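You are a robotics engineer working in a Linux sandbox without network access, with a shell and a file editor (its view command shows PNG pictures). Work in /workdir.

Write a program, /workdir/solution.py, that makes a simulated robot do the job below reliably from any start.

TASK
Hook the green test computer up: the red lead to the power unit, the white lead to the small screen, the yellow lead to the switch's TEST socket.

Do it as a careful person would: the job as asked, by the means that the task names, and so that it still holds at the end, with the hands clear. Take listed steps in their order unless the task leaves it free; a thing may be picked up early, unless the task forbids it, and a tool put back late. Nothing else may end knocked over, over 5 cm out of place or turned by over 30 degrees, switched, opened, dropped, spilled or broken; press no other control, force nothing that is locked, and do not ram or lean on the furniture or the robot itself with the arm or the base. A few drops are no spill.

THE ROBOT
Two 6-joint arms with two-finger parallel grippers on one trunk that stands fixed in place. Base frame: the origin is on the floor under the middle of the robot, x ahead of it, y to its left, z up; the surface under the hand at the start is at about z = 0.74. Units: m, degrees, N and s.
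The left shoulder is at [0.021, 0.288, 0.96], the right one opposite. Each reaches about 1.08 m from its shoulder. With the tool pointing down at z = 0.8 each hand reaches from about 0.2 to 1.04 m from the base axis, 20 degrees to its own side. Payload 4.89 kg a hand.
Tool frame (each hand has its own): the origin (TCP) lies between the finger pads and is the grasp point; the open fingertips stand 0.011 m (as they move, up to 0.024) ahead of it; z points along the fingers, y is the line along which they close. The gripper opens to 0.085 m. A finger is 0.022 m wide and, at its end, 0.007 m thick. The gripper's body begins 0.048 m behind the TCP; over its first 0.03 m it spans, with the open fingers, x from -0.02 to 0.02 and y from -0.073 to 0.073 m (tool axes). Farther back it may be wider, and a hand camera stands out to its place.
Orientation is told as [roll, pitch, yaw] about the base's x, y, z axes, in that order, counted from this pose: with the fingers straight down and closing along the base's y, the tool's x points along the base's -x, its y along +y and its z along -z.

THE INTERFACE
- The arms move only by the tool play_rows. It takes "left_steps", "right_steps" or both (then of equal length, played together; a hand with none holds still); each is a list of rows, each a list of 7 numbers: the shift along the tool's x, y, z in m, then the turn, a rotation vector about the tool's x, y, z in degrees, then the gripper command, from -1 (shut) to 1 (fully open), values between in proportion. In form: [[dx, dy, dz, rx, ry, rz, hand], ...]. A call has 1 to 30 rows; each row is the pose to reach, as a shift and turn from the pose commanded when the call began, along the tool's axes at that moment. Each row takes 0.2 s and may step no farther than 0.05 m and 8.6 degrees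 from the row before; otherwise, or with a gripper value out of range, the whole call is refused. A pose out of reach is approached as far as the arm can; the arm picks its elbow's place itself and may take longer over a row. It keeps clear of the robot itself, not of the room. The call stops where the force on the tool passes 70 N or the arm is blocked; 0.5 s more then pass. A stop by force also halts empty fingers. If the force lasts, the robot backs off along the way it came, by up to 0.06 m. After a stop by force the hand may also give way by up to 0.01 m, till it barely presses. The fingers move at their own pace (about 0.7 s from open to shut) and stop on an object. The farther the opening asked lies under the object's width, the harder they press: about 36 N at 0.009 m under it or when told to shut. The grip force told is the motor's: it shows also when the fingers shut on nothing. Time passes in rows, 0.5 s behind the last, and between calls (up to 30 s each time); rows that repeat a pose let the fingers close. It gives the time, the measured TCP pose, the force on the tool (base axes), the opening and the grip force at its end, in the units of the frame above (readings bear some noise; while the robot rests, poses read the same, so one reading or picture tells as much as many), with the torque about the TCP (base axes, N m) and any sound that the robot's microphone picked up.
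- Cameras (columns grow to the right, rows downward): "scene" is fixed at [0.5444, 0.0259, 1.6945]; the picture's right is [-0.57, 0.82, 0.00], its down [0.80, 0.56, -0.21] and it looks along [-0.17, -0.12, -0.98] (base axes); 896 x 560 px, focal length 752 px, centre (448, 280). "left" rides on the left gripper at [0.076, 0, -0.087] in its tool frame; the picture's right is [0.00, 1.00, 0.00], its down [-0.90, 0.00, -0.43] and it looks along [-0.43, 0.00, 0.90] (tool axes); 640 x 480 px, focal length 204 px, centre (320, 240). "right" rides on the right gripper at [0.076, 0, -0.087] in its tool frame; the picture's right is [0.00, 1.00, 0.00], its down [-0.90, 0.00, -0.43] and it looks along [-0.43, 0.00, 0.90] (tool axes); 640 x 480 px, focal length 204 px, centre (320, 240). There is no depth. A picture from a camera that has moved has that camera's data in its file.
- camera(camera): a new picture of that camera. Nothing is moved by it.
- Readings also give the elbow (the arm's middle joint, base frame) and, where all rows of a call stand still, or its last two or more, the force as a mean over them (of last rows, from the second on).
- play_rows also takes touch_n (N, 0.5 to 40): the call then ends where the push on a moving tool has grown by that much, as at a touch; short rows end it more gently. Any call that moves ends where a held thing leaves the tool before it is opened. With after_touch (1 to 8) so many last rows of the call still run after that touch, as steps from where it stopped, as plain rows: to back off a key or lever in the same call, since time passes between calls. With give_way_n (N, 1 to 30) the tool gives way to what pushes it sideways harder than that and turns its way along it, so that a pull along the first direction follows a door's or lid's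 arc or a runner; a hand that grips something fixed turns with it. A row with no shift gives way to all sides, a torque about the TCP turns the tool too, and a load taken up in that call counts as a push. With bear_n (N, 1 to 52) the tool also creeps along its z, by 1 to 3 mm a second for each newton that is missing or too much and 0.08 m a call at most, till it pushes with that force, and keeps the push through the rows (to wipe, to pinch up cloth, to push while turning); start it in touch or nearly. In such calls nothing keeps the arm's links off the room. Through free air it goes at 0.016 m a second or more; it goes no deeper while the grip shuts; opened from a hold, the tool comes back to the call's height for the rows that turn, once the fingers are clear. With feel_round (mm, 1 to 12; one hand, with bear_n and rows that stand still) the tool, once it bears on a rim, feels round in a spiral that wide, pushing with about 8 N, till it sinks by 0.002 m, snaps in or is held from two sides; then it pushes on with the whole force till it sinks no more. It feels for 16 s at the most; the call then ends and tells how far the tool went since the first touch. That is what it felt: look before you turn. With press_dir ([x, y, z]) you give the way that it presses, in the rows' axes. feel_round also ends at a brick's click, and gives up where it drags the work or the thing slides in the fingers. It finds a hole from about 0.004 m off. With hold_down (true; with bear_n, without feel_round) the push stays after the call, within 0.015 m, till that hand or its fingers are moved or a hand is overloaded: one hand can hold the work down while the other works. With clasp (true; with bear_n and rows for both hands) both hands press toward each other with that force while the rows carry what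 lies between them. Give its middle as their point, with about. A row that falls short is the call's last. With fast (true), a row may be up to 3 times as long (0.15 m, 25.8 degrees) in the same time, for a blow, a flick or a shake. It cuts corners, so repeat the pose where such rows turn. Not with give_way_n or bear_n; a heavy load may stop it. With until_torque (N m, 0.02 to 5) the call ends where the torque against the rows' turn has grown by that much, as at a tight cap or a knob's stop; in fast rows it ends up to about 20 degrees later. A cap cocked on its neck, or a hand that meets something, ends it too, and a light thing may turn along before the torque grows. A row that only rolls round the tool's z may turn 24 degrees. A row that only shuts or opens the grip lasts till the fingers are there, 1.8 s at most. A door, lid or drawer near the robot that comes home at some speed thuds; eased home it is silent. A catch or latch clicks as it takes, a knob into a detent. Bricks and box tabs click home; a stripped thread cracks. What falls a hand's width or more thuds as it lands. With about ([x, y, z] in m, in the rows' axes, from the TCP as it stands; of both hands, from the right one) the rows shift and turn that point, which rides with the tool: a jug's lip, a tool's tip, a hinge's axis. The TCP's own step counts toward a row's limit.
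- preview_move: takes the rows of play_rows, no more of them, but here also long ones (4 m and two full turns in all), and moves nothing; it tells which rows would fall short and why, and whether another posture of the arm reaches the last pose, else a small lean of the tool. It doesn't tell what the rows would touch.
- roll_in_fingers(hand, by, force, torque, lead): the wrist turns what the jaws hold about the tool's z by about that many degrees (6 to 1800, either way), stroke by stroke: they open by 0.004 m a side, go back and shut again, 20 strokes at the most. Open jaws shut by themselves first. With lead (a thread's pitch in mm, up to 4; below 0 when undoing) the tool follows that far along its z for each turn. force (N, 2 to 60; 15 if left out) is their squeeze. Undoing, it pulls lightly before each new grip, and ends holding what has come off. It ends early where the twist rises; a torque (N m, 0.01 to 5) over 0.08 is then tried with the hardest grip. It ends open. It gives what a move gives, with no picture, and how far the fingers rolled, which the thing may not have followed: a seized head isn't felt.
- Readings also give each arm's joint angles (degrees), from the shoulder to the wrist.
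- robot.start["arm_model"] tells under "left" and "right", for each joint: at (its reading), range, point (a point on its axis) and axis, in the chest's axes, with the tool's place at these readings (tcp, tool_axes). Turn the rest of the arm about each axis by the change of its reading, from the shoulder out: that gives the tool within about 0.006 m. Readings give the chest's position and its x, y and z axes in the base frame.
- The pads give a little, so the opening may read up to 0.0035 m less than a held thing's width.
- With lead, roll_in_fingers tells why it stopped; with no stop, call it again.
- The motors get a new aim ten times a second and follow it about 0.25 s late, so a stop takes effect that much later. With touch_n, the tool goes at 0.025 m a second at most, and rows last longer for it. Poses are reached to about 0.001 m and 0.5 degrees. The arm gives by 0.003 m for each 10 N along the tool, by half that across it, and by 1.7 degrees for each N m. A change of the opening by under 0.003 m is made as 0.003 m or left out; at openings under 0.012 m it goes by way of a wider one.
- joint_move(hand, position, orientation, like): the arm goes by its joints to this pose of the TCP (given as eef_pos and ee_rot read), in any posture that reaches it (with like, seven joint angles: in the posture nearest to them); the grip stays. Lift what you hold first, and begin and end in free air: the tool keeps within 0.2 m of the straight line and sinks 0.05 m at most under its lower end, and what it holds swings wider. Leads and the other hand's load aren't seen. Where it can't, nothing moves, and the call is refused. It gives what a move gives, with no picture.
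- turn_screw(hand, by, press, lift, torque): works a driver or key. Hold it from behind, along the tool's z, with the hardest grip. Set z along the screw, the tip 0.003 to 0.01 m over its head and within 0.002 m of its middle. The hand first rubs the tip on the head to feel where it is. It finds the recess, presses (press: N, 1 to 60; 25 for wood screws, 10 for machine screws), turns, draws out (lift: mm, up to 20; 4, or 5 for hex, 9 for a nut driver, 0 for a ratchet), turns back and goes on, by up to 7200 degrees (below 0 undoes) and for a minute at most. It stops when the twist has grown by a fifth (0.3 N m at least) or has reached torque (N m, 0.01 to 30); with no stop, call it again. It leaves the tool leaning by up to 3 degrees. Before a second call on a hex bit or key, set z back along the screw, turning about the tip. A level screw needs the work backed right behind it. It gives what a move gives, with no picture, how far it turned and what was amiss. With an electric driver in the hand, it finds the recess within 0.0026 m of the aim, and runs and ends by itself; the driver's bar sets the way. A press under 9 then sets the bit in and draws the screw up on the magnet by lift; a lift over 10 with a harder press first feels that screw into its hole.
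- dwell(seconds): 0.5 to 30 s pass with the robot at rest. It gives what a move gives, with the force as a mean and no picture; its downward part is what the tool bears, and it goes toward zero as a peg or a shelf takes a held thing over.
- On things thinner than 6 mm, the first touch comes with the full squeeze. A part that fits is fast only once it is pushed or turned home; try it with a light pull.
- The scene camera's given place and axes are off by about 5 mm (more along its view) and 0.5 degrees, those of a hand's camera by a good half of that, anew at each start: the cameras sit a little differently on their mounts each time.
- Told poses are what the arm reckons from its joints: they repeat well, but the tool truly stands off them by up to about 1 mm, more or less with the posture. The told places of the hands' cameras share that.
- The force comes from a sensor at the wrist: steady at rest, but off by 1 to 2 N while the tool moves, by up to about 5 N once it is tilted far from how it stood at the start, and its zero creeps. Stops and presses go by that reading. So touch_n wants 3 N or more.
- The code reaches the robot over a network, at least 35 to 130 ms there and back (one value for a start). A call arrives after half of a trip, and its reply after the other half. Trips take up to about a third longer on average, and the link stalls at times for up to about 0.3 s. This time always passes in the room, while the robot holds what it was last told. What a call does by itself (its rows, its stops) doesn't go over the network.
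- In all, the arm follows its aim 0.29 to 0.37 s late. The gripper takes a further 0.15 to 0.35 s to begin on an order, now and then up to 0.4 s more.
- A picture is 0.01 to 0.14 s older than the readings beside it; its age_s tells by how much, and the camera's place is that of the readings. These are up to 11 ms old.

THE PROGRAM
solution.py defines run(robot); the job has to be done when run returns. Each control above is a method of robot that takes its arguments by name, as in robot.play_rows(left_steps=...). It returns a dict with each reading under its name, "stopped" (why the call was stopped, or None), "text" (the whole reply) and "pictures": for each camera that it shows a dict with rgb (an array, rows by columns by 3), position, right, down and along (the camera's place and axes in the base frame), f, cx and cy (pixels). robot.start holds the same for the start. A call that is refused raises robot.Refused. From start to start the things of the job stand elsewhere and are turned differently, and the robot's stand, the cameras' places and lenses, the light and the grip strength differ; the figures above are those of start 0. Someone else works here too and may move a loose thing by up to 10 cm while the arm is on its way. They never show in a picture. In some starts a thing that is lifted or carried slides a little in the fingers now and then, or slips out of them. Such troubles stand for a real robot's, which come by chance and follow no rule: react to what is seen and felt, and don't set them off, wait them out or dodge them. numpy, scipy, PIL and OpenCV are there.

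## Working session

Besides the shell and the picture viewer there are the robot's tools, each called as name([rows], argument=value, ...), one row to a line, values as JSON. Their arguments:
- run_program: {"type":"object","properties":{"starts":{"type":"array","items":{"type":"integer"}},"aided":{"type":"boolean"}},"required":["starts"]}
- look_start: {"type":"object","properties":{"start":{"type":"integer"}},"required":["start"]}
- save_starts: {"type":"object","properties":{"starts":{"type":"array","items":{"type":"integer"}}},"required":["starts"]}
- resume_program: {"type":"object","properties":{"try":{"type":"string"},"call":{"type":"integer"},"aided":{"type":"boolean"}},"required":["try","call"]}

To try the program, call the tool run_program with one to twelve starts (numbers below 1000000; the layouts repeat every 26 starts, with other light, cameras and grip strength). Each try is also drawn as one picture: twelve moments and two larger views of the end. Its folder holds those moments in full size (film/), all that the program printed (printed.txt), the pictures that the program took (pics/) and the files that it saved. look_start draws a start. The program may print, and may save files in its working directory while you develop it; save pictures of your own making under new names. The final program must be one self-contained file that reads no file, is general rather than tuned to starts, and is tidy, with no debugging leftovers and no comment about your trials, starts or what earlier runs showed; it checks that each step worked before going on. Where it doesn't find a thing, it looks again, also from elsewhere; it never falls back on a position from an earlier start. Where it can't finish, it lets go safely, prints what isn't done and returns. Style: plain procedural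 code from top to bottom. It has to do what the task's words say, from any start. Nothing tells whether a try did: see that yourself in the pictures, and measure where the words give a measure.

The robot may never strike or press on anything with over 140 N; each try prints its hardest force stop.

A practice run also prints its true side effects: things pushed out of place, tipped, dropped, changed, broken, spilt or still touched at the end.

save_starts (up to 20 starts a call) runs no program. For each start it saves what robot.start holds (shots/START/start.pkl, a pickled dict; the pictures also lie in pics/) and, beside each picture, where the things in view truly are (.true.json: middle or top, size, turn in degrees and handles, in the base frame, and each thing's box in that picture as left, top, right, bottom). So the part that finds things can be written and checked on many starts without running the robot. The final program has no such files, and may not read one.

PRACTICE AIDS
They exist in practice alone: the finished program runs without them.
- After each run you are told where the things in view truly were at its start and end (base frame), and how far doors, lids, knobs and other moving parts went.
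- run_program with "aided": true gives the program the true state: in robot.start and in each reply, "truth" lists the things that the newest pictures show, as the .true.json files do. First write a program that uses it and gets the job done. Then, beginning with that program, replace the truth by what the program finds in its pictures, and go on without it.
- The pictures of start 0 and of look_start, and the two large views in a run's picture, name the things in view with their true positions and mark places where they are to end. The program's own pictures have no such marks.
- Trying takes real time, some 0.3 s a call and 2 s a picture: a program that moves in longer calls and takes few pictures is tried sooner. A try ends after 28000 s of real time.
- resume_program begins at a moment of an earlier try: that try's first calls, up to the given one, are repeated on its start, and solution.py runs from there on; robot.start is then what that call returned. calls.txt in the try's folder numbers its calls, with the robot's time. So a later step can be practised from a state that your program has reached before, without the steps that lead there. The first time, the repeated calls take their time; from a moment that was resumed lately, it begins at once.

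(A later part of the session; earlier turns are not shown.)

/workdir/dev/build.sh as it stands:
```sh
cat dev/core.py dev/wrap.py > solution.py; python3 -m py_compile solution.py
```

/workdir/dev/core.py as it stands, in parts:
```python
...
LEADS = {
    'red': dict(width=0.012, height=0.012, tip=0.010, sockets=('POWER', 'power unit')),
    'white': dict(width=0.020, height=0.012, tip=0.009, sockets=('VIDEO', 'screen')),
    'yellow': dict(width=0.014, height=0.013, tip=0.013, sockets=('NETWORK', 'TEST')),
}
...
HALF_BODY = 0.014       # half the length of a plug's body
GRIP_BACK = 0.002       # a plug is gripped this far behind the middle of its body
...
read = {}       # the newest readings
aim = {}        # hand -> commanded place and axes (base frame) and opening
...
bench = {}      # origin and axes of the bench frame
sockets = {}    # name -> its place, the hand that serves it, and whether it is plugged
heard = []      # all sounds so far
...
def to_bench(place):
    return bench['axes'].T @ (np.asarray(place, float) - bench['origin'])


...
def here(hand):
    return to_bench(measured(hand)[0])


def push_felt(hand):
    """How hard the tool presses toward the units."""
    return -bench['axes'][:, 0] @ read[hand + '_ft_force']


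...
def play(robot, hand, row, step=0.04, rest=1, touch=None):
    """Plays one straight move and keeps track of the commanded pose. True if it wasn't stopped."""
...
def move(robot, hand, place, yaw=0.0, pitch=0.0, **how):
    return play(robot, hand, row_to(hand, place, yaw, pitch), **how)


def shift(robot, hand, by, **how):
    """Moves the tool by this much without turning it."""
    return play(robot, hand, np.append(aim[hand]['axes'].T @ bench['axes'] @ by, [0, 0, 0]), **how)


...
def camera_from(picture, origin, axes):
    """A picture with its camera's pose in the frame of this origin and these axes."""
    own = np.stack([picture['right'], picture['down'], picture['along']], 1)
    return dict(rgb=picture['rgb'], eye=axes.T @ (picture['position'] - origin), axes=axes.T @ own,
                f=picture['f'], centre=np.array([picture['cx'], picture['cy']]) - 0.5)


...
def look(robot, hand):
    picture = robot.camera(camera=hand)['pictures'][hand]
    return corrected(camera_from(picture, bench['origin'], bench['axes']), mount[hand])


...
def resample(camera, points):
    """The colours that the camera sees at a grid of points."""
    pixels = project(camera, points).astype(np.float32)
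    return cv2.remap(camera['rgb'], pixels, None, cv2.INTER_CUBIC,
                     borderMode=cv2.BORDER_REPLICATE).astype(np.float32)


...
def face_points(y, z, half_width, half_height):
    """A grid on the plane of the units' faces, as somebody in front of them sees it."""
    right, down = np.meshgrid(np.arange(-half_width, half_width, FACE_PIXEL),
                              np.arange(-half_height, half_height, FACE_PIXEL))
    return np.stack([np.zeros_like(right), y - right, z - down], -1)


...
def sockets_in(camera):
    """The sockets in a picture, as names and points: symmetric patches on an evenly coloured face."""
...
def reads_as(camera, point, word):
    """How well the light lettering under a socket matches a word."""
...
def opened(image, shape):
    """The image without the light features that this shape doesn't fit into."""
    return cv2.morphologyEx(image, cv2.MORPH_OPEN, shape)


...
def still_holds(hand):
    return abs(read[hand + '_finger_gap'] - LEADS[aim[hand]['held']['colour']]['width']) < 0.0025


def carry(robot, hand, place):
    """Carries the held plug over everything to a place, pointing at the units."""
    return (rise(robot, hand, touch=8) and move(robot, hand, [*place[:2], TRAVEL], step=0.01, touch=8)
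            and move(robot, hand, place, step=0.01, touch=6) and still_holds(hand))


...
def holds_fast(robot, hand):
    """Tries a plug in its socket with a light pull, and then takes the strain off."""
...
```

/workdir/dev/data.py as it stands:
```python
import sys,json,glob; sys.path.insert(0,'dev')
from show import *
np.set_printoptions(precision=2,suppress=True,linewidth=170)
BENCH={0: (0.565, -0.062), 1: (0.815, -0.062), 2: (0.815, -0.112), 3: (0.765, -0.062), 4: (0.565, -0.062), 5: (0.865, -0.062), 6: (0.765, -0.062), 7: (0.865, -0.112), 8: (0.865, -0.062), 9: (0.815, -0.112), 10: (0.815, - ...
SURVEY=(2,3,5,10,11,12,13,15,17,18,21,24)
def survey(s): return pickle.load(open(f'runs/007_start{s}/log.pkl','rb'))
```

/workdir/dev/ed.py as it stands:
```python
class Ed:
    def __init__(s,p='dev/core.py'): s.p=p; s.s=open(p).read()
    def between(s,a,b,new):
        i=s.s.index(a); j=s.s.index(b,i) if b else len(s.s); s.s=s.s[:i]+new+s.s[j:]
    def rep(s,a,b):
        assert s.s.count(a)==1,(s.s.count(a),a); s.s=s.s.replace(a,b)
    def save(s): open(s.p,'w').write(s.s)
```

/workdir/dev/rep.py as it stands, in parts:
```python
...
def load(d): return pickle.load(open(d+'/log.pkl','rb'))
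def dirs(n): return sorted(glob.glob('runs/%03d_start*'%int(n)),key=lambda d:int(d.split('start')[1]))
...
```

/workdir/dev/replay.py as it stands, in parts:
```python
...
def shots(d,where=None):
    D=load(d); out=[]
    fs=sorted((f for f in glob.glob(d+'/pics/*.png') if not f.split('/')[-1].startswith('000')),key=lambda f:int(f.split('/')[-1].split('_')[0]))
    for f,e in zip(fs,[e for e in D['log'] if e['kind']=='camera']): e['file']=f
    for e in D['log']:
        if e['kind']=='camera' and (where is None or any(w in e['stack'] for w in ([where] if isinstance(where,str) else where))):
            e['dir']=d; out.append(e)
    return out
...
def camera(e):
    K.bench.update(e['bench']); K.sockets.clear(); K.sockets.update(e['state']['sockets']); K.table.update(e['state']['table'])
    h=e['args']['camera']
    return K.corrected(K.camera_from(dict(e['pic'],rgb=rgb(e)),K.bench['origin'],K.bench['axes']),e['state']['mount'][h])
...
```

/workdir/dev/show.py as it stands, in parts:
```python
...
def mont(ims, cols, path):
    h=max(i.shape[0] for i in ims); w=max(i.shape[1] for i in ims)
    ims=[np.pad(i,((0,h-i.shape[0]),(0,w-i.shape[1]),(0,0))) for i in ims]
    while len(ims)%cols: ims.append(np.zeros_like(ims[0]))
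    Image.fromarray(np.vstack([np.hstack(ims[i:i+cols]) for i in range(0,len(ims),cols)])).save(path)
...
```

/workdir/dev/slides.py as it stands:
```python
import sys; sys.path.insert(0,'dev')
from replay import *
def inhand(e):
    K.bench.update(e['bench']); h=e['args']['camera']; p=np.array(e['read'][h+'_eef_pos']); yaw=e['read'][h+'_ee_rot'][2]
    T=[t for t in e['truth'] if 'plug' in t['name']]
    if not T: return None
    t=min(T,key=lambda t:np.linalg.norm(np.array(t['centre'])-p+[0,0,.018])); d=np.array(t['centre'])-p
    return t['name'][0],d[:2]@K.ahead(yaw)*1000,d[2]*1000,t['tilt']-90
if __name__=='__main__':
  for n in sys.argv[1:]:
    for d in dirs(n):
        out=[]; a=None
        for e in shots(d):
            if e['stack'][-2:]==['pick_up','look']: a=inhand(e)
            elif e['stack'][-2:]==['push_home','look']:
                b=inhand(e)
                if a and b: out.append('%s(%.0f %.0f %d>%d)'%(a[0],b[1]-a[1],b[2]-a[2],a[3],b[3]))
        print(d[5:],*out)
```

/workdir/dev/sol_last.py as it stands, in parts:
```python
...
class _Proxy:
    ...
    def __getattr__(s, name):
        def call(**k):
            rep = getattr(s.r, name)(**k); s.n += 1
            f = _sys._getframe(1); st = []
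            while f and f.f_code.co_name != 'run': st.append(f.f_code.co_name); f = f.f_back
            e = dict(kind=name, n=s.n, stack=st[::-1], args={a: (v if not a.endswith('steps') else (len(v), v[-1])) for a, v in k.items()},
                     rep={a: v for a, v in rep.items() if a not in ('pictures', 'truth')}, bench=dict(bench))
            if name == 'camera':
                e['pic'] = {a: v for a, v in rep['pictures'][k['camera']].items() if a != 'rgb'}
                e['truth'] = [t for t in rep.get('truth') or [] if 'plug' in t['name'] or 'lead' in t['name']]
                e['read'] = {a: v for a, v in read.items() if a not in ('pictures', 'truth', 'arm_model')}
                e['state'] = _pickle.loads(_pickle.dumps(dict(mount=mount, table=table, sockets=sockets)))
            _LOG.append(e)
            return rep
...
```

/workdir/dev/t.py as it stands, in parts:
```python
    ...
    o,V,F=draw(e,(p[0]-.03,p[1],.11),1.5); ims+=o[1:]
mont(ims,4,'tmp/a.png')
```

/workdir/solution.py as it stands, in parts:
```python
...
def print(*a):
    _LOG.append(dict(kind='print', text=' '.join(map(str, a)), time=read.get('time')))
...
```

```bash
cd /workdir && cp dev/core.py dev/core_v3.py && python3 - <<'E'
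import sys; sys.path.insert(0,'dev')
from ed import Ed
e=Ed()
e.between("def holds_fast(", "# ---------------------------------------------------------------- the job", '''def holds_fast(robot, hand):
    """Tries a plug in its socket with a light pull, and then takes the strain off."""
    start = here(hand)
    shift(robot, hand, start - to_bench(aim[hand]['place']) - [0.001, 0, 0], step=0.003, rest=2)
    for _ in range(8):
        if push_felt(hand) <= -2 or here(hand)[0] < start[0] - 0.0015:
            break
        shift(robot, hand, [-0.0004, 0, 0], rest=2)
    fast = push_felt(hand) <= -2 and here(hand)[0] > start[0] - 0.0015 and still_holds(hand)
    shift(robot, hand, here(hand) - to_bench(aim[hand]['place']), step=0.002)
    return fast


def press_in(robot, hand, mouth, at_mouth):
    """Pushes the held plug forward and rocks it where it binds. Returns whether it entered and whether it is in."""
    tip = LEADS[aim[hand]['held']['colour']]['tip']
    sounds, rocks, entered = len(heard), list(ROCKING), False
    for _ in range(16 + len(ROCKING)):
        depth = here(hand)[0] - at_mouth[0]
        entered = entered or depth > 0.003
        if any('snap' in sound for sound in heard[sounds:]):
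            return True, True
        if not still_holds(hand) or depth > tip + 0.005:
            break
        if push_felt(hand) < (22 if entered else 14):
            shift(robot, hand, [0.002, 0, 0], step=0.001)
        elif len(rocks) == len(ROCKING) and depth > tip - 0.001:
            return True, True
        elif entered and rocks:
            pitch_about(robot, hand, mouth, rocks.pop(0))
        else:
            break
    return entered, False


def push_home(robot, hand, name):
    """Puts the held plug into a socket, trying a little aside where it meets the rim. True if it holds."""
    held, mouth = aim[hand]['held'], sockets[name]['place']
    at_mouth = mouth + [-GRIP_BACK - HALF_BODY - LEADS[held['colour']]['tip'], 0, held['over']]
    if not carry(robot, hand, at_mouth - [0.007, 0, 0]):
        return False
    look(robot, hand)
    for left, up in ((0, 0), (0, 1), (0, -1), (1, 0), (-1, 0), (0, 2)):
        front = at_mouth + [-0.003, 0.0018 * left, 0.0018 * up]
        for _ in range(3):
            move(robot, hand, front, step=0.003, rest=2)
            if np.linalg.norm((here(hand) - front)[1:]) < 0.0005:
                break
        entered, is_in = press_in(robot, hand, mouth, at_mouth)
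        if is_in and holds_fast(robot, hand):
            return True
        move(robot, hand, front, step=0.002)
        if entered or not still_holds(hand):
            break
    return False


''')
e.rep('''def set_gap(robot, hand, gap):''','''def pitch_about(robot, hand, pivot, angle):
    """Pitches the tool about a point that it carries."""
    turn, arm = np.array([0.0, angle, 0.0]), pivot - here(hand)
    by = arm - Rotation.from_rotvec(turn, degrees=True).apply(arm)
    to_tool = aim[hand]['axes'].T @ bench['axes']
    return play(robot, hand, np.concatenate([to_tool @ by, to_tool @ turn]), rest=2)


def set_gap(robot, hand, gap):''')
e.rep('''# Socket shapes:''','''ROCKING = [-3] * 2 + [3] * 4 + [-3] * 5 + [3] * 6       # steps of pitch for a plug that binds in its socket
# Socket shapes:''')
e.save()
E
sh dev/build.sh; python3 -c "import ast;ast.parse(open('solution.py').read())"; python3 - <<'E'
import json,glob
for t in json.load(open(sorted(glob.glob('/workdir/shots/0/pics/*scene*.true.json'))[0])) if glob.glob('/workdir/shots/0/pics/*scene*.true.json') else []:
    print(t if isinstance(t,str) else {k:v for k,v in t.items() if k in('name','centre','size','top_z')})
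E
```

```text
time_s
things
```

run_program(starts=[68,44,31,48,49,51], aided=true)

```text
start 68: the program ran to its end; ended at 435 s after 314 calls; force stops 0; side effects: none; picture: runs/014_start68/film.png
truly, at the start (base frame, m): red lead middle [0.683, 0.071, 0.743]; red plug middle [0.779, 0.093, 0.746], turned -107.0 degrees; red plug middle [0.75, -0.002, 0.746], turned -107.0 degrees; white lead middle [0.719, -0.124, 0.743]; white plug middle [0.821, 0.027, 0.746], turned -85.0 degrees; white plug middle [0.834, -0.26, 0.746], turned -87.0 degrees; yellow lead middle [0.695, -0.181, 0.745]; yellow plug middle [0.773, -0.137, 0.746], turned -89.0 degrees; yellow plug middle [0.773, -0.223, 0.747], turned -90.0 degrees; yellow clamp bar middle [0.66, 0.35, 0.745], turned -88.0 degrees; red tray middle [0.77, 0.285, 0.753], turned -90.0 degrees
truly, at the end (base frame, m): red lead middle [0.77, 0.04, 0.767]; red plug middle [0.855, 0.09, 0.776], turned -90.0 degrees; red plug middle [0.855, -0.01, 0.776], turned -90.0 degrees; white lead middle [0.76, -0.206, 0.759]; white plug middle [0.855, -0.062, 0.776], turned -91.0 degrees; white plug middle [0.854, -0.35, 0.776], turned -90.0 degrees; yellow lead middle [0.781, -0.158, 0.766]; yellow plug middle [0.857, -0.114, 0.776], turned -90.0 degrees; yellow plug middle [0.858, -0.2, 0.776], turned -90.0 degrees; yellow clamp bar middle [0.66, 0.35, 0.745], turned -88.0 degrees; battery unit case middle [0.765, 0.46, 0.765], turned -90.0 degrees; red tray middle [0.77, 0.285, 0.753], turned -90.0 degrees
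6 plugged; []

start 44: the program ran to its end; ended at 410 s after 302 calls; force stops 0; side effects: none; picture: runs/014_start44/film.png
truly, at the start (base frame, m): red lead middle [0.556, -0.057, 0.743]; red plug middle [0.654, -0.045, 0.746], turned -113.0 degrees; red plug middle [0.614, -0.137, 0.746], turned -113.0 degrees; white lead middle [0.598, -0.321, 0.743]; white plug middle [0.684, -0.162, 0.746], turned -82.0 degrees; white plug middle [0.726, -0.447, 0.746], turned -82.0 degrees; yellow lead middle [0.624, -0.264, 0.743]; yellow plug middle [0.689, -0.205, 0.746], turned -77.0 degrees; yellow plug middle [0.709, -0.288, 0.746], turned -76.0 degrees; red tray middle [0.67, 0.185, 0.753], turned -90.0 degrees; yellow clamp bar middle [0.56, 0.25, 0.745], turned -88.0 degrees; battery unit case middle [0.665, 0.36, 0.765], turned -90.0 degrees; blue battery middle [0.562, 0.405, 0.749], turned -2.0 degrees; pencil middle [0.885, 0.155, 0.744], turned 8.0 degrees
truly, at the end (base frame, m): red lead middle [0.67, -0.06, 0.766]; red plug middle [0.754, -0.01, 0.776], turned -90.0 degrees; red plug middle [0.755, -0.11, 0.776], turned -90.0 degrees; white lead middle [0.649, -0.305, 0.755]; white plug middle [0.755, -0.162, 0.776], turned -90.0 degrees; white plug middle [0.755, -0.45, 0.776], turned -90.0 degrees; yellow lead middle [0.68, -0.257, 0.77]; yellow plug middle [0.758, -0.214, 0.776], turned -90.0 degrees; yellow plug middle [0.757, -0.3, 0.776], turned -90.0 degrees; yellow clamp bar middle [0.56, 0.25, 0.745], turned -88.0 degrees; battery unit case middle [0.665, 0.36, 0.765], turned -90.0 degrees; red tray middle [0.67, 0.185, 0.753], turned -90.0 degrees
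6 plugged; []

start 31: the program ran to its end; ended at 432 s after 311 calls; force stops 0; side effects: none; picture: runs/014_start31/film.png
truly, at the start (base frame, m): red lead middle [0.721, -0.022, 0.749]; red plug middle [0.774, 0.061, 0.746], turned -64.0 degrees; red plug middle [0.818, -0.029, 0.746], turned -64.0 degrees; white lead middle [0.666, -0.195, 0.743]; white plug middle [0.762, -0.043, 0.746], turned -86.0 degrees; white plug middle [0.784, -0.33, 0.746], turned -86.0 degrees; yellow lead middle [0.715, -0.128, 0.743]; yellow plug middle [0.799, -0.101, 0.746], turned -101.0 degrees; yellow plug middle [0.783, -0.185, 0.746], turned -101.0 degrees; yellow clamp bar middle [0.66, 0.35, 0.745], turned -88.0 degrees; red tray middle [0.77, 0.285, 0.753], turned -90.0 degrees; blue battery middle [0.662, 0.505, 0.749], turned -2.0 degrees
truly, at the end (base frame, m): red lead middle [0.772, 0.038, 0.774]; red plug middle [0.856, 0.09, 0.776], turned -90.0 degrees; red plug middle [0.855, -0.01, 0.776], turned -90.0 degrees; white lead middle [0.748, -0.205, 0.755]; white plug middle [0.854, -0.062, 0.776], turned -90.0 degrees; white plug middle [0.855, -0.35, 0.776], turned -90.0 degrees; yellow lead middle [0.78, -0.157, 0.768]; yellow plug middle [0.857, -0.114, 0.775], turned -90.0 degrees; yellow plug middle [0.856, -0.2, 0.776], turned -90.0 degrees; yellow clamp bar middle [0.66, 0.35, 0.745], turned -88.0 degrees; battery unit case middle [0.765, 0.46, 0.765], turned -90.0 degrees; red tray middle [0.77, 0.285, 0.753], turned -90.0 degrees
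6 plugged; []

start 48: the program ran to its end; ended at 431 s after 309 calls; force stops 0; side effects: none; picture: runs/014_start48/film.png
truly, at the start (base frame, m): red lead middle [0.686, 0.069, 0.743]; red plug middle [0.782, 0.093, 0.746], turned -106.0 degrees; red plug middle [0.754, -0.003, 0.746], turned -106.0 degrees; white lead middle [0.648, -0.226, 0.743]; white plug middle [0.706, -0.056, 0.746], turned -72.0 degrees; white plug middle [0.795, -0.33, 0.746], turned -72.0 degrees; yellow lead middle [0.692, -0.214, 0.743]; yellow plug middle [0.752, -0.148, 0.746], turned -72.0 degrees; yellow plug middle [0.779, -0.23, 0.746], turned -72.0 degrees; yellow clamp bar middle [0.61, 0.35, 0.745], turned -88.0 degrees; red tray middle [0.72, 0.285, 0.753], turned -90.0 degrees
truly, at the end (base frame, m): red lead middle [0.72, 0.04, 0.765]; red plug middle [0.805, 0.09, 0.775], turned -90.0 degrees; red plug middle [0.805, -0.01, 0.776], turned -90.0 degrees; white lead middle [0.698, -0.206, 0.755]; white plug middle [0.804, -0.062, 0.776], turned -90.0 degrees; white plug middle [0.804, -0.35, 0.776], turned -90.0 degrees; yellow lead middle [0.73, -0.157, 0.768]; yellow plug middle [0.807, -0.114, 0.776], turned -90.0 degrees; yellow plug middle [0.807, -0.2, 0.776], turned -90.0 degrees; yellow clamp bar middle [0.61, 0.35, 0.745], turned -88.0 degrees; red tray middle [0.72, 0.285, 0.753], turned -90.0 degrees
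6 plugged; []

start 49: the program ran to its end; ended at 471 s after 334 calls; force stops 0; side effects: none; picture: runs/014_start49/film.png
truly, at the start (base frame, m): red lead middle [0.623, 0.032, 0.743]; red plug middle [0.692, 0.102, 0.746], turned -75.0 degrees; red plug middle [0.718, 0.005, 0.746], turned -75.0 degrees; white lead middle [0.553, -0.182, 0.743]; white plug middle [0.679, -0.054, 0.746], turned -97.0 degrees; white plug middle [0.642, -0.339, 0.746], turned -97.0 degrees; yellow lead middle [0.585, -0.112, 0.743]; yellow plug middle [0.673, -0.101, 0.746], turned -112.0 degrees; yellow plug middle [0.642, -0.181, 0.746], turned -112.0 degrees; red tray middle [0.67, 0.285, 0.753], turned -90.0 degrees; yellow clamp bar middle [0.56, 0.35, 0.745], turned -88.0 degrees; pencil middle [0.885, 0.255, 0.744], turned 8.0 degrees
truly, at the end (base frame, m): red lead middle [0.67, 0.04, 0.767]; red plug middle [0.755, 0.09, 0.776], turned -90.0 degrees; red plug middle [0.755, -0.01, 0.776], turned -90.0 degrees; white lead middle [0.649, -0.205, 0.755]; white plug middle [0.755, -0.062, 0.776], turned -90.0 degrees; white plug middle [0.755, -0.35, 0.776], turned -90.0 degrees; yellow lead middle [0.68, -0.157, 0.768]; yellow plug middle [0.756, -0.114, 0.776], turned -90.0 degrees; yellow plug middle [0.757, -0.2, 0.776], turned -90.0 degrees; red tray middle [0.67, 0.285, 0.753], turned -90.0 degrees
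6 plugged; []

start 51: the program ran to its end; ended at 420 s after 321 calls; force stops 0; side effects: none; picture: runs/014_start51/film.png
truly, at the start (base frame, m): red lead middle [0.683, 0.012, 0.743]; red plug middle [0.76, 0.074, 0.746], turned -81.0 degrees; red plug middle [0.776, -0.024, 0.746], turned -81.0 degrees; white lead middle [0.631, -0.169, 0.742]; white plug middle [0.778, -0.065, 0.746], turned -108.0 degrees; white plug middle [0.69, -0.339, 0.746], turned -108.0 degrees; yellow lead middle [0.715, -0.221, 0.743]; yellow plug middle [0.759, -0.144, 0.746], turned -59.0 degrees; yellow plug middle [0.804, -0.218, 0.746], turned -59.0 degrees; yellow clamp bar middle [0.66, 0.35, 0.745], turned -88.0 degrees; red tray middle [0.77, 0.285, 0.753], turned -90.0 degrees; battery unit case middle [0.765, 0.46, 0.765], turned -90.0 degrees
truly, at the end (base frame, m): red lead middle [0.771, 0.04, 0.766]; red plug middle [0.856, 0.09, 0.776], turned -90.0 degrees; red plug middle [0.855, -0.01, 0.776], turned -90.0 degrees; white lead middle [0.748, -0.205, 0.755]; white plug middle [0.855, -0.062, 0.776], turned -90.0 degrees; white plug middle [0.854, -0.35, 0.776], turned -91.0 degrees; yellow lead middle [0.78, -0.157, 0.769]; yellow plug middle [0.857, -0.114, 0.776], turned -90.0 degrees; yellow plug middle [0.857, -0.2, 0.776], turned -90.0 degrees; yellow clamp bar middle [0.66, 0.35, 0.745], turned -88.0 degrees; battery unit case middle [0.765, 0.46, 0.765], turned -90.0 degrees; red tray middle [0.77, 0.285, 0.753], turned -90.0 degrees
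6 plugged; []
```

```bash
cd /workdir && cat > dev/r.sh <<'E'
python3 dev/rep.py "$@" | sed 's/: stopped in row [0-9]* ([a-z]* hand): the force//g; s/connect\/handle\///g; s/\[#[0-9]* STOP put_down\/shift\]; //g; s/ table {.*//' | cut -c1-900
E
sh dev/r.sh 14; python3 dev/slides.py 14; python3 dev/torq.py 14 | awk '$3>2 || $3<-1'; ls runs/014_start44; grep -c pitch_about runs/014_start44/calls.txt
```

```text
31 (L5) t=432 pics 55
    Laying the yellow aside; red> power unit; red> POWER; white> screen; white> VIDEO; yellow> TEST; yellow> NETWORK
44 (L18) t=410 pics 55
    Laying the yellow aside; red> power unit; red> POWER; white> screen; white> VIDEO; yellow> TEST; yellow> NETWORK
48 (L22) t=431 pics 54
    red> POWER; red> power unit; Pulling the white clear; white> screen; white> VIDEO; yellow> NETWORK; yellow> TEST
49 (L23) t=471 pics 59
    Laying the yellow aside; Laying the yellow aside; red> POWER; red> power unit; white> screen; white> VIDEO; yellow> TEST; yellow> NETWORK
51 (L25) t=420 pics 59
    [#54 STOP travel/move: stopped in row 11 (right hand): the arm ]; red> power unit; red> POWER; white> screen; white> VIDEO; yellow> NETWORK; yellow> TEST
68 (L16) t=435 pics 54
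    [#72 STOP pick_up/pinch/move]; red> POWER; red> power unit; white> screen; Pulling the white clear; white> VIDEO; yellow> NETWORK; yellow> TEST
014_start31 r(0 0 0>0) r(0 0 0>0) w(0 -0 0>0) w(-0 -0 0>0) y(-0 0 0>0) y(0 -1 0>2)
014_start44 r(-0 0 1>1) r(-1 0 0>0) w(1 -0 0>0) w(0 0 0>0) y(-0 -0 0>0) y(1 -1 0>0)
014_start48 r(-0 0 0>0) r(1 -1 0>2) w(1 1 0>0) w(0 -0 0>0) y(0 -1 1>1) y(-0 -0 0>2)
014_start49 r(0 -0 0>0) r(-0 0 0>0) w(-0 -0 0>0) w(-1 0 0>0) y(1 -0 0>3) y(1 -1 0>0)
014_start51 r(-0 0 0>0) r(1 -0 0>0) w(-0 0 0>0) w(-1 0 0>0) y(1 0 0>1) y(0 -1 0>0)
014_start68 r(-0 0 -1>0) r(0 0 0>0) w(-0 0 -1>0) w(1 0 0>0) y(0 -0 0>0) y(-1 -1 -3>-3)
49 y   3 OK 3:5/2/30 6:5/2/2 6:10/2/-30 7:12/3/15 8:16/4/15 11:14/3/-11 13:15/3/-26*
68 y  -3 OK 4:5/3/-96 6:8/4/-5 7:13/5/-31 8:17/6/-56 9:22/7/-181 9:30/8/-223 13:12/2/-122*
calls.txt
film
film.png
log.pkl
pics
printed.txt
solution.py
0
```

```bash
cd /workdir && python3 - <<'E'
import sys; sys.path.insert(0,'dev')
from replay import *
L=load('runs/014_start51')['log']
for e in L:
    if e['kind']!='print' and 50<=e['n']<=60:
        print(e['n'],e['kind'],'/'.join(e['stack'][-4:]), {k:(v[0],np.round(v[1],3).tolist()) if k.endswith('steps') else v for k,v in e['args'].items()})
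        if e['n'] in(53,54): print(e['rep']['text'][:1300])
E
grep -l "the arm" runs/01[0-4]*/calls.txt | head; python3 - <<'E'
import sys; sys.path.insert(0,'/workdir/dev')
import os; os.chdir('/workdir')
from replay import *
for n in range(8,15):
  for d in dirs(n):
    try: L=load(d)['log']
    except: continue
    for e in L:
        if e['kind']=='play_rows' and e['rep']['stopped'] and 'the force' not in e['rep']['stopped']: print(d,e['n'],e['stack'][-4:],e['rep']['stopped'][:150])
E
```

```text
50 camera find_sockets/look {'camera': 'left'}
51 play_rows travel/go_to_rest/shift/play {'left_steps': (4, [0.049, 0.0, -0.067, 0.0, 0.0, 0.0, 1.0])}
52 play_rows travel/go_to_rest/move/play {'left_steps': (12, [0.186, 0.221, -0.319, 0.009, 25.021, 0.002, 1.0])}
53 preview_move find_sockets/travel/in_reach {'right_steps': (1, [-0.364, -0.047, 0.22, -0.046, -33.03, 0.059, 1.0])}
every row is in reach
54 play_rows find_sockets/travel/move/play {'right_steps': (14, [-0.364, -0.047, 0.22, -0.046, -33.03, 0.059, 1.0])}
time: 60.7
left_eef_pos: [0.5009, 0.3604, 1.0809]
left_ee_rot: [0.2, 0.0, -0.1]
left_ft_force: [0.2, 0.3, 0.5]
left_torque: [-0.02, 0.06, 0.0]
left_finger_gap: 0.0853
left_finger_force: 0.0
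left_joint angles: [-9.7, -8.6, 0.0, 107.0, 98.5, 90.2, -9.8]
left_elbow: [-0.0009, 0.4019, 1.3801]
right_eef_pos: [0.8059, -0.4375, 0.8644]
right_ee_rot: [0.3, -27.0, 0.0]
right_ft_force: [-1.8, 2.1, -0.9]
right_torque: [-0.26, -0.28, -0.12]
right_finger_gap: 0.0853
right_finger_force: 0.0
right_joint angles: [-13.8, 35.7, 0.0, 97.7, 159.6, 83.5, -12.4]
right_elbow: [0.302, -0.4731, 1.3049]
right joints allow a turn about the tool's z of: [180.0, -160.0]
the right forearm leant on something, up to 40 N
chest position: [-0.0002, -0.0, 0.9599]
chest axes: [[1.0, 0.0001, 0.0002], [-0.0001, 1.0, -0.0001], [-0.0002, 0.0001, 1.0]]
stops so far: 1
stopped in row 11 (right hand): the arm was blocked; the commanded pose is now the measured one
55 preview_move find_sockets/travel/in_reach {'right_steps': (1, [-0.036, 0.081, 0.057, 0.321, -6.0, 0.022, 1.0])}
56 play_rows find_sockets/travel/move/play {'right_steps': (6, [-0.036, 0.081, 0.057, 0.321, -6.0, 0.022, 1.0])}
57 camera find_sockets/look {'camera': 'right'}
58 preview_move find_sockets/travel/in_reach {'right_steps': (1, [-0.0, 0.09, 0.0, 0.0, -0.0, 0.0, 1.0])}
59 play_rows find_sockets/travel/move/play {'right_steps': (6, [-0.0, 0.09, 0.0, 0.0, -0.0, 0.0, 1.0])}
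60 camera find_sockets/look {'camera': 'right'}
runs/014_start51 54 ['find_sockets', 'travel', 'move', 'play'] stopped in row 11 (right hand): the arm was blocked; the commanded pose is now the measured one
```

```bash
cd /workdir && python3 - <<'E'
import sys,re,collections; sys.path.insert(0,'/workdir/dev')
from replay import *
C=collections.Counter()
for n in range(1,15):
  for d in dirs(n):
    try: L=load(d)['log']
    except: continue
    for e in L:
        if e['kind']=='play_rows':
            for l in e['rep']['text'].split('\n'):
                if not re.match(r'(left_|right_|time|chest)',l): C[re.sub(r'-?[\d.]+','#',l)[:110]]+=1
                if 'leant' in l or 'touch' in l and 'stopped' not in l: print(d,e['n'],e['stack'][-4:],l, e['rep'].get('right_joint angles'))
for k,v in C.most_common(): print(v,k)
E
ls runs/014_start51/film runs/014_start51/pics | head -40
```

```text
runs/014_start51 54 ['find_sockets', 'travel', 'move', 'play'] the right forearm leant on something, up to 40 N [-13.8, 35.7, 0.0, 97.7, 159.6, 83.5, -12.4]
8988 right joints allow a turn about the tool's z of: [#, #]
1842 left joints allow a turn about the tool's z of: [#, #]
256 heard: snap
172 stops so far: #
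92 stopped in row # (right hand): the force on the tool changed by as much as was asked; the commanded pose now l
44 stopped in row # (left hand): the force on the tool changed by as much as was asked; the commanded pose now li
9 heard: pop
1 the right forearm leant on something, up to # N
1 stopped in row # (right hand): the arm was blocked; the commanded pose is now the measured one
runs/014_start51/film:
00_0s.png
01_27s.png
02_49s.png
03_73s.png
04_101s.png
05_131s.png
06_155s.png
07_195s.png
08_242s.png
09_301s.png
10_353s.png
11_420s.png

runs/014_start51/pics:
000_left.json
000_left.png
000_right.json
000_right.png
000_scene.json
000_scene.png
005_right.json
005_right.png
010_left.json
010_left.png
013_left.json
013_left.png
018_right.json
018_right.png
021_right.json
021_right.png
024_right.json
024_right.png
028_right.json
028_right.png
031_right.json
031_right.png
034_right.json
034_right.png
038_right.json
```

View /workdir/runs/014_start51/film.png

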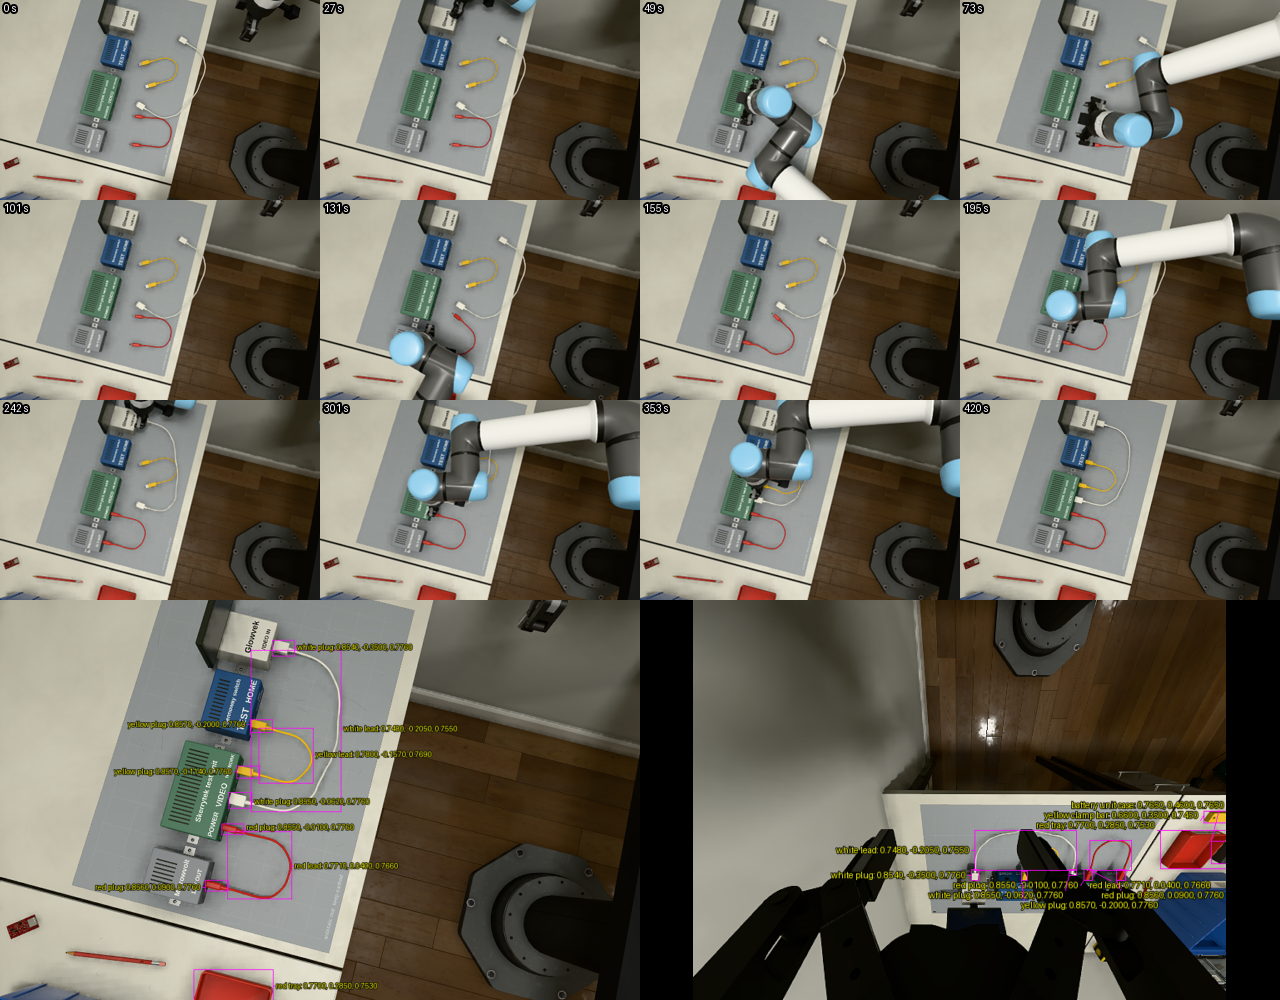

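```bash
cd /workdir && python3 - <<'E'
import sys,re,collections,json; sys.path.insert(0,'/workdir/dev')
from replay import *
import pickle
S=pickle.load(open('shots/0/start.pkl','rb'))
for j in S['arm_model']['right'] if isinstance(S['arm_model']['right'],list) else S['arm_model']['right'].items(): print(j)
# floor view from scene + right camera of start 51
ims=[]
for c in ('scene','right'):
    J=json.load(open('runs/014_start51/pics/000_%s.json'%c)); print(J.keys())
    pic=dict(J,rgb=np.array(Image.open('runs/014_start51/pics/000_%s.png'%c).convert('RGB')))
    for k in('position','right','down','along'): pic[k]=np.array(pic[k])
    cam=K.camera_from(pic,np.zeros(3),np.eye(3))
    x,y=np.meshgrid(np.arange(1.0,-.6,-.004),np.arange(0,-1.2,-.004),indexing='ij')
    im=np.clip(K.resample(cam,np.stack([x,y,0*x],-1))*1.6,0,255).astype(np.uint8)
    for yy in np.arange(-.1,-1.2,-.1): cv2.line(im,(int(-yy/.004),0),(int(-yy/.004),12),(255,255,0)); cv2.putText(im,'%.0f'%(-yy*10),(int(-yy/.004)-5,24),0,.35,(255,255,0))
    ims.append(im)
mont(ims,2,'tmp/a.png')
E
```

```text
('at', [5.39, -4.18, 0.0, 99.48, 95.33, 89.94, 5.39])
('range', [[-170.0, 170.0], [-95.0, 112.0], [0.0, 0.0], [2.0, 164.0], [-66.0, 273.0], [-170.0, 170.0], [-175.0, 175.0]])
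('point', [[0.06, -0.42, 0.0], [0.047, -0.2826, 0.0], [0.047, -0.2826, 0.0], [0.0285, -0.4159, 0.4239], [0.4171, -0.3793, 0.3877], [0.4051, -0.2528, 0.3877], [0.5048, -0.2433, 0.2878]])
('axis', [[0.0, 0.0, 1.0], [-0.094, 0.9956, 0.0], [0.0, 0.0, 0.0], [-0.094, 0.9956, 0.0], [0.094, -0.9956, 0.0], [-0.9956, -0.094, -0.0007], [0.0006, 0.0011, -1.0]])
('slides', [False, False, False, False, False, False, False])
('tcp', [0.5048, -0.2432, 0.1457])
('tool_axes', [[-1.0, 0.0, -0.0006], [0.0, 1.0, 0.0011], [0.0006, 0.0011, -1.0]])
dict_keys(['position', 'right', 'down', 'along', 'f', 'cx', 'cy', 'age_s'])
dict_keys(['position', 'right', 'down', 'along', 'f', 'cx', 'cy', 'age_s'])
```

View /workdir/tmp/a.png

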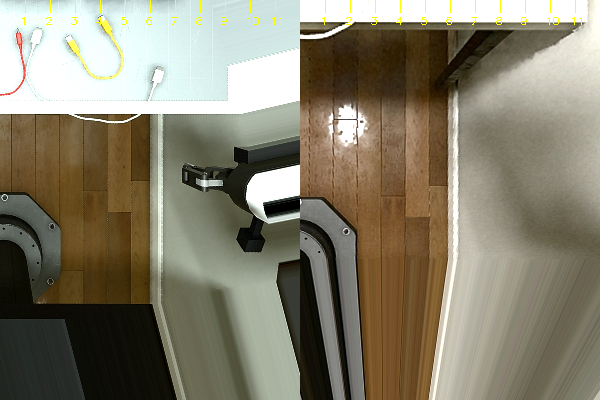

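```bash
cd /workdir && cat > dev/wall.py <<'E'
import sys,collections; sys.path.insert(0,'dev')
from replay import *
from scipy.spatial.transform import Rotation as R
import pickle
M=pickle.load(open('shots/0/start.pkl','rb'))['arm_model']['right']
def fk(q):
    P=np.array(M['point']+[M['tcp']]); A=np.array(M['axis'])
    for i in range(7):
        if not A[i].any(): continue
        r=R.from_rotvec(A[i]*np.radians(q[i]-M['at'][i])); P[i+1:]=P[i]+r.apply(P[i+1:]-P[i]); 
        if i<6: A[i+1:]=r.apply(A[i+1:])
    return P,A
W=collections.defaultdict(lambda:[9,9,9])
for n in sys.argv[1:]:
  for d in dirs(n):
    D=load(d); oy=D['bench']['origin'][1]
    for e in D['log']:
        if e['kind']=='play_rows' and 'right_steps' in e['args']:
            P,A=fk(e['rep']['right_joint angles']); k=[s for s in e['stack'] if s not in('travel','move','play','shift','<genexpr>','rise','set_gap')][-1]
            W[k]=np.minimum(W[k],[P[3,1]-oy,P[4,1]-oy,P[7,1]-oy])
for k,v in W.items(): print(k,'elbow, wrist1, tcp',v.round(3))
E
python3 dev/wall.py 12 13 14; python3 - <<'E'
import sys; sys.path.insert(0,'dev')
from replay import *
for e in shots('runs/014_start51','find_sockets'):
    cam=camera(e); F=K.sockets_in(cam); print(e['n'],e['args']['camera'],cam['eye'].round(3),[(n,(p[1:]*1000).round().tolist(),*([round(K.reads_as(cam,p,w),2) for w in('TEST','HOME')] if n=='switch' else [])) for n,p in F])
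for n in (12,13,14):
    print([len(shots(d,'find_sockets')) for d in dirs(n)])
E
```

```text
find_computer elbow, wrist1, tcp [-0.32 -0.18 -0.03]
go_to_rest elbow, wrist1, tcp [-0.34 -0.44 -0.34]
calibrate elbow, wrist1, tcp [-0.34 -0.25 -0.1 ]
find_front elbow, wrist1, tcp [-0.3  -0.17 -0.01]
find_sockets elbow, wrist1, tcp [-0.41 -0.48 -0.38]
overview elbow, wrist1, tcp [-0.39 -0.45 -0.34]
feel_table elbow, wrist1, tcp [-0.33 -0.29 -0.15]
close_look elbow, wrist1, tcp [-0.4  -0.45 -0.34]
pinch elbow, wrist1, tcp [-0.39 -0.43 -0.32]
carry elbow, wrist1, tcp [-0.38 -0.42 -0.3 ]
put_down elbow, wrist1, tcp [-0.38 -0.41 -0.29]
let_go elbow, wrist1, tcp [-0.38 -0.41 -0.29]
push_home elbow, wrist1, tcp [-0.38 -0.41 -0.29]
holds_fast elbow, wrist1, tcp [-0.38 -0.41 -0.29]
check_sockets elbow, wrist1, tcp [-0.38 -0.41 -0.29]
pull_cable elbow, wrist1, tcp [-0.38 -0.42 -0.31]
press_in elbow, wrist1, tcp [-0.38 -0.41 -0.29]
pitch_about elbow, wrist1, tcp [-0.31 -0.28 -0.14]
24 right [-0.09 -0.34  0.13] [('screen', [-289.0, 36.0])]
27 right [-0.09 -0.25  0.13] [('screen', [-289.0, 36.0]), ('switch', [-139.0, 36.0], np.float64(-0.05), np.float64(0.13)), ('switch', [-191.0, 36.0], np.float64(0.05), np.float64(0.83))]
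30 right [-0.09 -0.16  0.13] [('switch', [-191.0, 36.0], np.float64(0.06), np.float64(0.8)), ('switch', [-139.0, 36.0], np.float64(-0.25), np.float64(0.01)), ('NETWORK', [-53.0, 36.0])]
33 right [-0.09 -0.07  0.13] [('switch', [-139.0, 36.0], np.float64(0.95), np.float64(-0.01)), ('VIDEO', [-1.0, 36.0])]
36 right [-0.09  0.02  0.13] [('VIDEO', [-1.0, 36.0]), ('POWER', [51.0, 36.0]), ('NETWORK', [-53.0, 36.0])]
39 right [-0.09  0.11  0.13] [('power unit', [151.0, 36.0]), ('POWER', [51.0, 36.0]), ('VIDEO', [-1.0, 36.0])]
44 left [-0.09  0.02  0.13] [('VIDEO', [-1.0, 37.0]), ('POWER', [50.0, 37.0])]
47 left [-0.09  0.11  0.14] [('VIDEO', [1.0, 38.0])]
50 left [-0.09  0.2   0.14] [('power unit', [152.0, 37.0])]
57 right [-0.11 -0.29  0.12] [('switch', [-191.0, 36.0], np.float64(0.05), np.float64(0.87)), ('screen', [-289.0, 36.0])]
60 right [-0.11 -0.2   0.12] [('switch', [-139.0, 35.0], np.float64(-0.29), np.float64(0.09)), ('switch', [-191.0, 36.0], np.float64(0.09), np.float64(0.83)), ('screen', [-289.0, 36.0])]
63 right [-0.11 -0.11  0.12] [('switch', [-139.0, 36.0], np.float64(0.87), np.float64(-0.13)), ('switch', [-191.0, 36.0], np.float64(-0.37), np.float64(0.09)), ('NETWORK', [-53.0, 36.0])]
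66 right [-0.11 -0.02  0.12] [('POWER', [51.0, 35.0]), ('NETWORK', [-53.0, 35.0]), ('VIDEO', [-1.0, 35.0])]
69 right [-0.11  0.07  0.12] [('power unit', [151.0, 36.0]), ('POWER', [51.0, 36.0]), ('VIDEO', [-1.0, 36.0])]
74 left [-0.11  0.07  0.12] [('power unit', [149.0, 37.0]), ('POWER', [51.0, 37.0]), ('VIDEO', [-0.0, 37.0])]
77 left [-0.11  0.16  0.12] [('power unit', [151.0, 37.0]), ('POWER', [53.0, 37.0])]
80 left [-0.11  0.25  0.12] [('power unit', [152.0, 37.0])]
[9, 9, 8, 9, 9, 8, 9, 8, 9, 9, 9, 9]
[9, 9, 8, 9, 9, 9, 9, 9, 9, 8, 9, 9]
[9, 9, 9, 9, 17, 9]
```

```bash
cd /workdir && cat > dev/lab.py <<'E'
import sys; sys.path.insert(0,'dev')
from replay import *
ims=[]; 
for n in sys.argv[1:]:
  for d in dirs(n):
    o=[]; oh=[]
    for e in shots(d,'find_sockets'):
        if e['args']['camera']=='left' or not -.3<K.to_bench(e['pic']['position'])[1]<0 and K.bench.update(e['bench']): continue
        cam=camera(e)
        if not -.3<cam['eye'][1]<0: continue
        for nm,p in K.sockets_in(cam):
            if nm=='switch':
                t,h=[K.reads_as(cam,p,w) for w in('TEST','HOME')]
                is_t=abs(p[1]+.138)<.02
                (o if is_t else oh).append('%.0f/%.0f'%(t*10,h*10))
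                if (t if is_t else h)<.6:
                    im=up(np.clip(K.resample(cam,K.face_points(p[1],p[2]-.012,.035,.022)),0,255).astype(np.uint8),.6); ims.append(im)
    print(d[5:],*o,'|',*oh)
if ims: mont(ims[:14],7,'tmp/a.png')
E
sed -i "s/        if e\['args'\]\['camera'\]=='left' or.*/        if e['args']['camera']=='left': continue/" dev/lab.py; python3 dev/lab.py 12 13 14
```

```text
012_start26 0/1 -2/1 9/-0 | 0/8 0/8
012_start27 -2/0 8/-0 | -2/8 -0/8
012_start28 9/-1 9/-0 | 0/9 1/8
012_start30 -2/1 9/-0 9/-0 | -0/9
012_start31 9/-0 9/-0 | -1/8 -1/8
012_start35 -1/2 -2/1 8/-0 | -2/7 -1/7
012_start36 1/1 -2/0 9/-0 | -1/8 -1/8
012_start41 -2/0 9/-0 | -0/9 0/8
012_start42 -2/0 10/-0 | -0/9 -0/9
012_start43 0/1 -2/1 7/-0 | -2/7 -2/7
012_start46 9/-1 9/0 | 0/9 1/8
012_start50 -2/1 9/-0 | -1/7 -1/8
013_start29 -2/0 9/-0 | 1/9 0/9
013_start32 9/-0 9/-0 | -1/8 -1/8
013_start33 -0/1 -2/0 9/-0 | -0/8 -0/8
013_start34 0/1 -2/-0 9/-0 | 0/9 1/8
013_start37 -2/1 8/-0 | -1/8 -1/7
013_start38 -2/0 9/-0 | -0/9 -0/8
013_start39 -2/0 9/-0 | -1/8 -1/7
013_start40 -0/1 -2/1 9/-0 | -1/8 1/8
013_start44 0/1 -2/1 9/-0 | 0/9 1/8
013_start45 -2/0 9/-0 | -1/8 -1/8
013_start47 -2/0 9/-0 | -1/8 -1/8
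013_start68 -2/0 9/-0 | -1/8 -1/8
014_start31 9/-1 9/-0 | -0/8 -0/8
014_start44 -3/0 9/-0 | 1/9 -0/8
014_start48 -2/1 9/-0 | -1/9 -0/8
014_start49 0/1 -2/1 8/-0 | -2/8 -1/8
014_start51 -1/1 -2/0 9/-0 -3/1 9/-1 | 0/8 1/8 1/9 1/8 -4/1
014_start68 -1/1 -2/0 9/-0 | -0/8 0/8
```

View /workdir/tmp/a.png

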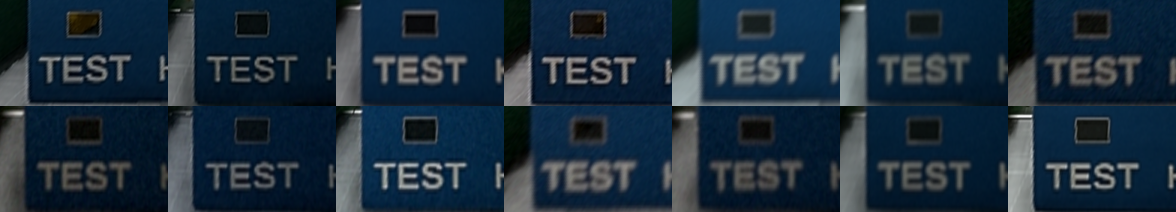

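```bash
cd /workdir && python3 - <<'E'
import sys; sys.path.insert(0,'dev')
from ed import Ed
e=Ed()
e.rep("""    left, top, width, height = cv2.boundingRect(opened(ink.astype(np.uint8), np.ones((3, 3))))
""","""    _, blots = cv2.connectedComponents(opened(ink.astype(np.uint8), np.ones((3, 3))))
    letters = ~np.isin(blots, [0, *blots[:, 0], *blots[:, -1]])
    left, top, width, height = cv2.boundingRect(letters.astype(np.uint8))
""")
e.rep("""REST = {'left': (0.5, 0.36, 1.08), 'right': (0.5, -0.4, 1.05)}      # base frame
""","""RIGHTMOST = -0.335      # with the TCP farther to the right, the forearm would come near the wall
REST = {'left': (0.5, 0.36, 1.08), 'right': (0.5, -0.36, 1.05)}     # base frame
""")
e.rep("""    return 'short' not in robot.preview_move(**{hand + '_steps': [row]})['text']""",
"""    return place[1] >= RIGHTMOST and 'short' not in robot.preview_move(**{hand + '_steps': [row]})['text']""")
e.rep("((np.arange(-0.34, 0.22, 0.09), 0.012, -25), (np.arange(-0.385, 0.26, 0.09), 0.0, -33))","((np.arange(-0.33, 0.22, 0.09), 0.012, -25), (np.arange(-0.285, 0.26, 0.09), 0.0, -33))")
e.rep("(-0.02, -0.34, 0.22)","(-0.02, -0.33, 0.22)")
e.rep("np.arange(-0.36, 0.19, 0.004)","np.arange(RIGHTMOST, 0.19, 0.004)")
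e.save()
E
python3 dev/lab.py 12 13 14 | cut -c1-70 | paste - - | column -t -s$'\t'; grep -n "set_bench(0, 0, 0)" -A8 dev/core.py
```

```text
307:    set_bench(0, 0, 0)
308-    guess = computer_in(robot.start['pictures'].values())
309-    for x, y in ((0.6, -0.1), (0.8, -0.1), (0.7, -0.3), (0.6, 0.1), (0.5, -0.2)):
310-        if guess is not None:
311-            x, y = guess[0] - 0.1, guess[1]
312-        travel(robot, 'right', [x, y, 0.28])
313-        middle = computer_in([robot.camera(camera='right')['pictures']['right']])
314-        if guess is not None and middle is not None and np.linalg.norm(middle - guess) < 0.08:
315-            set_bench(middle[0] - 0.048, middle[1], 0)bash: column: command not found
```

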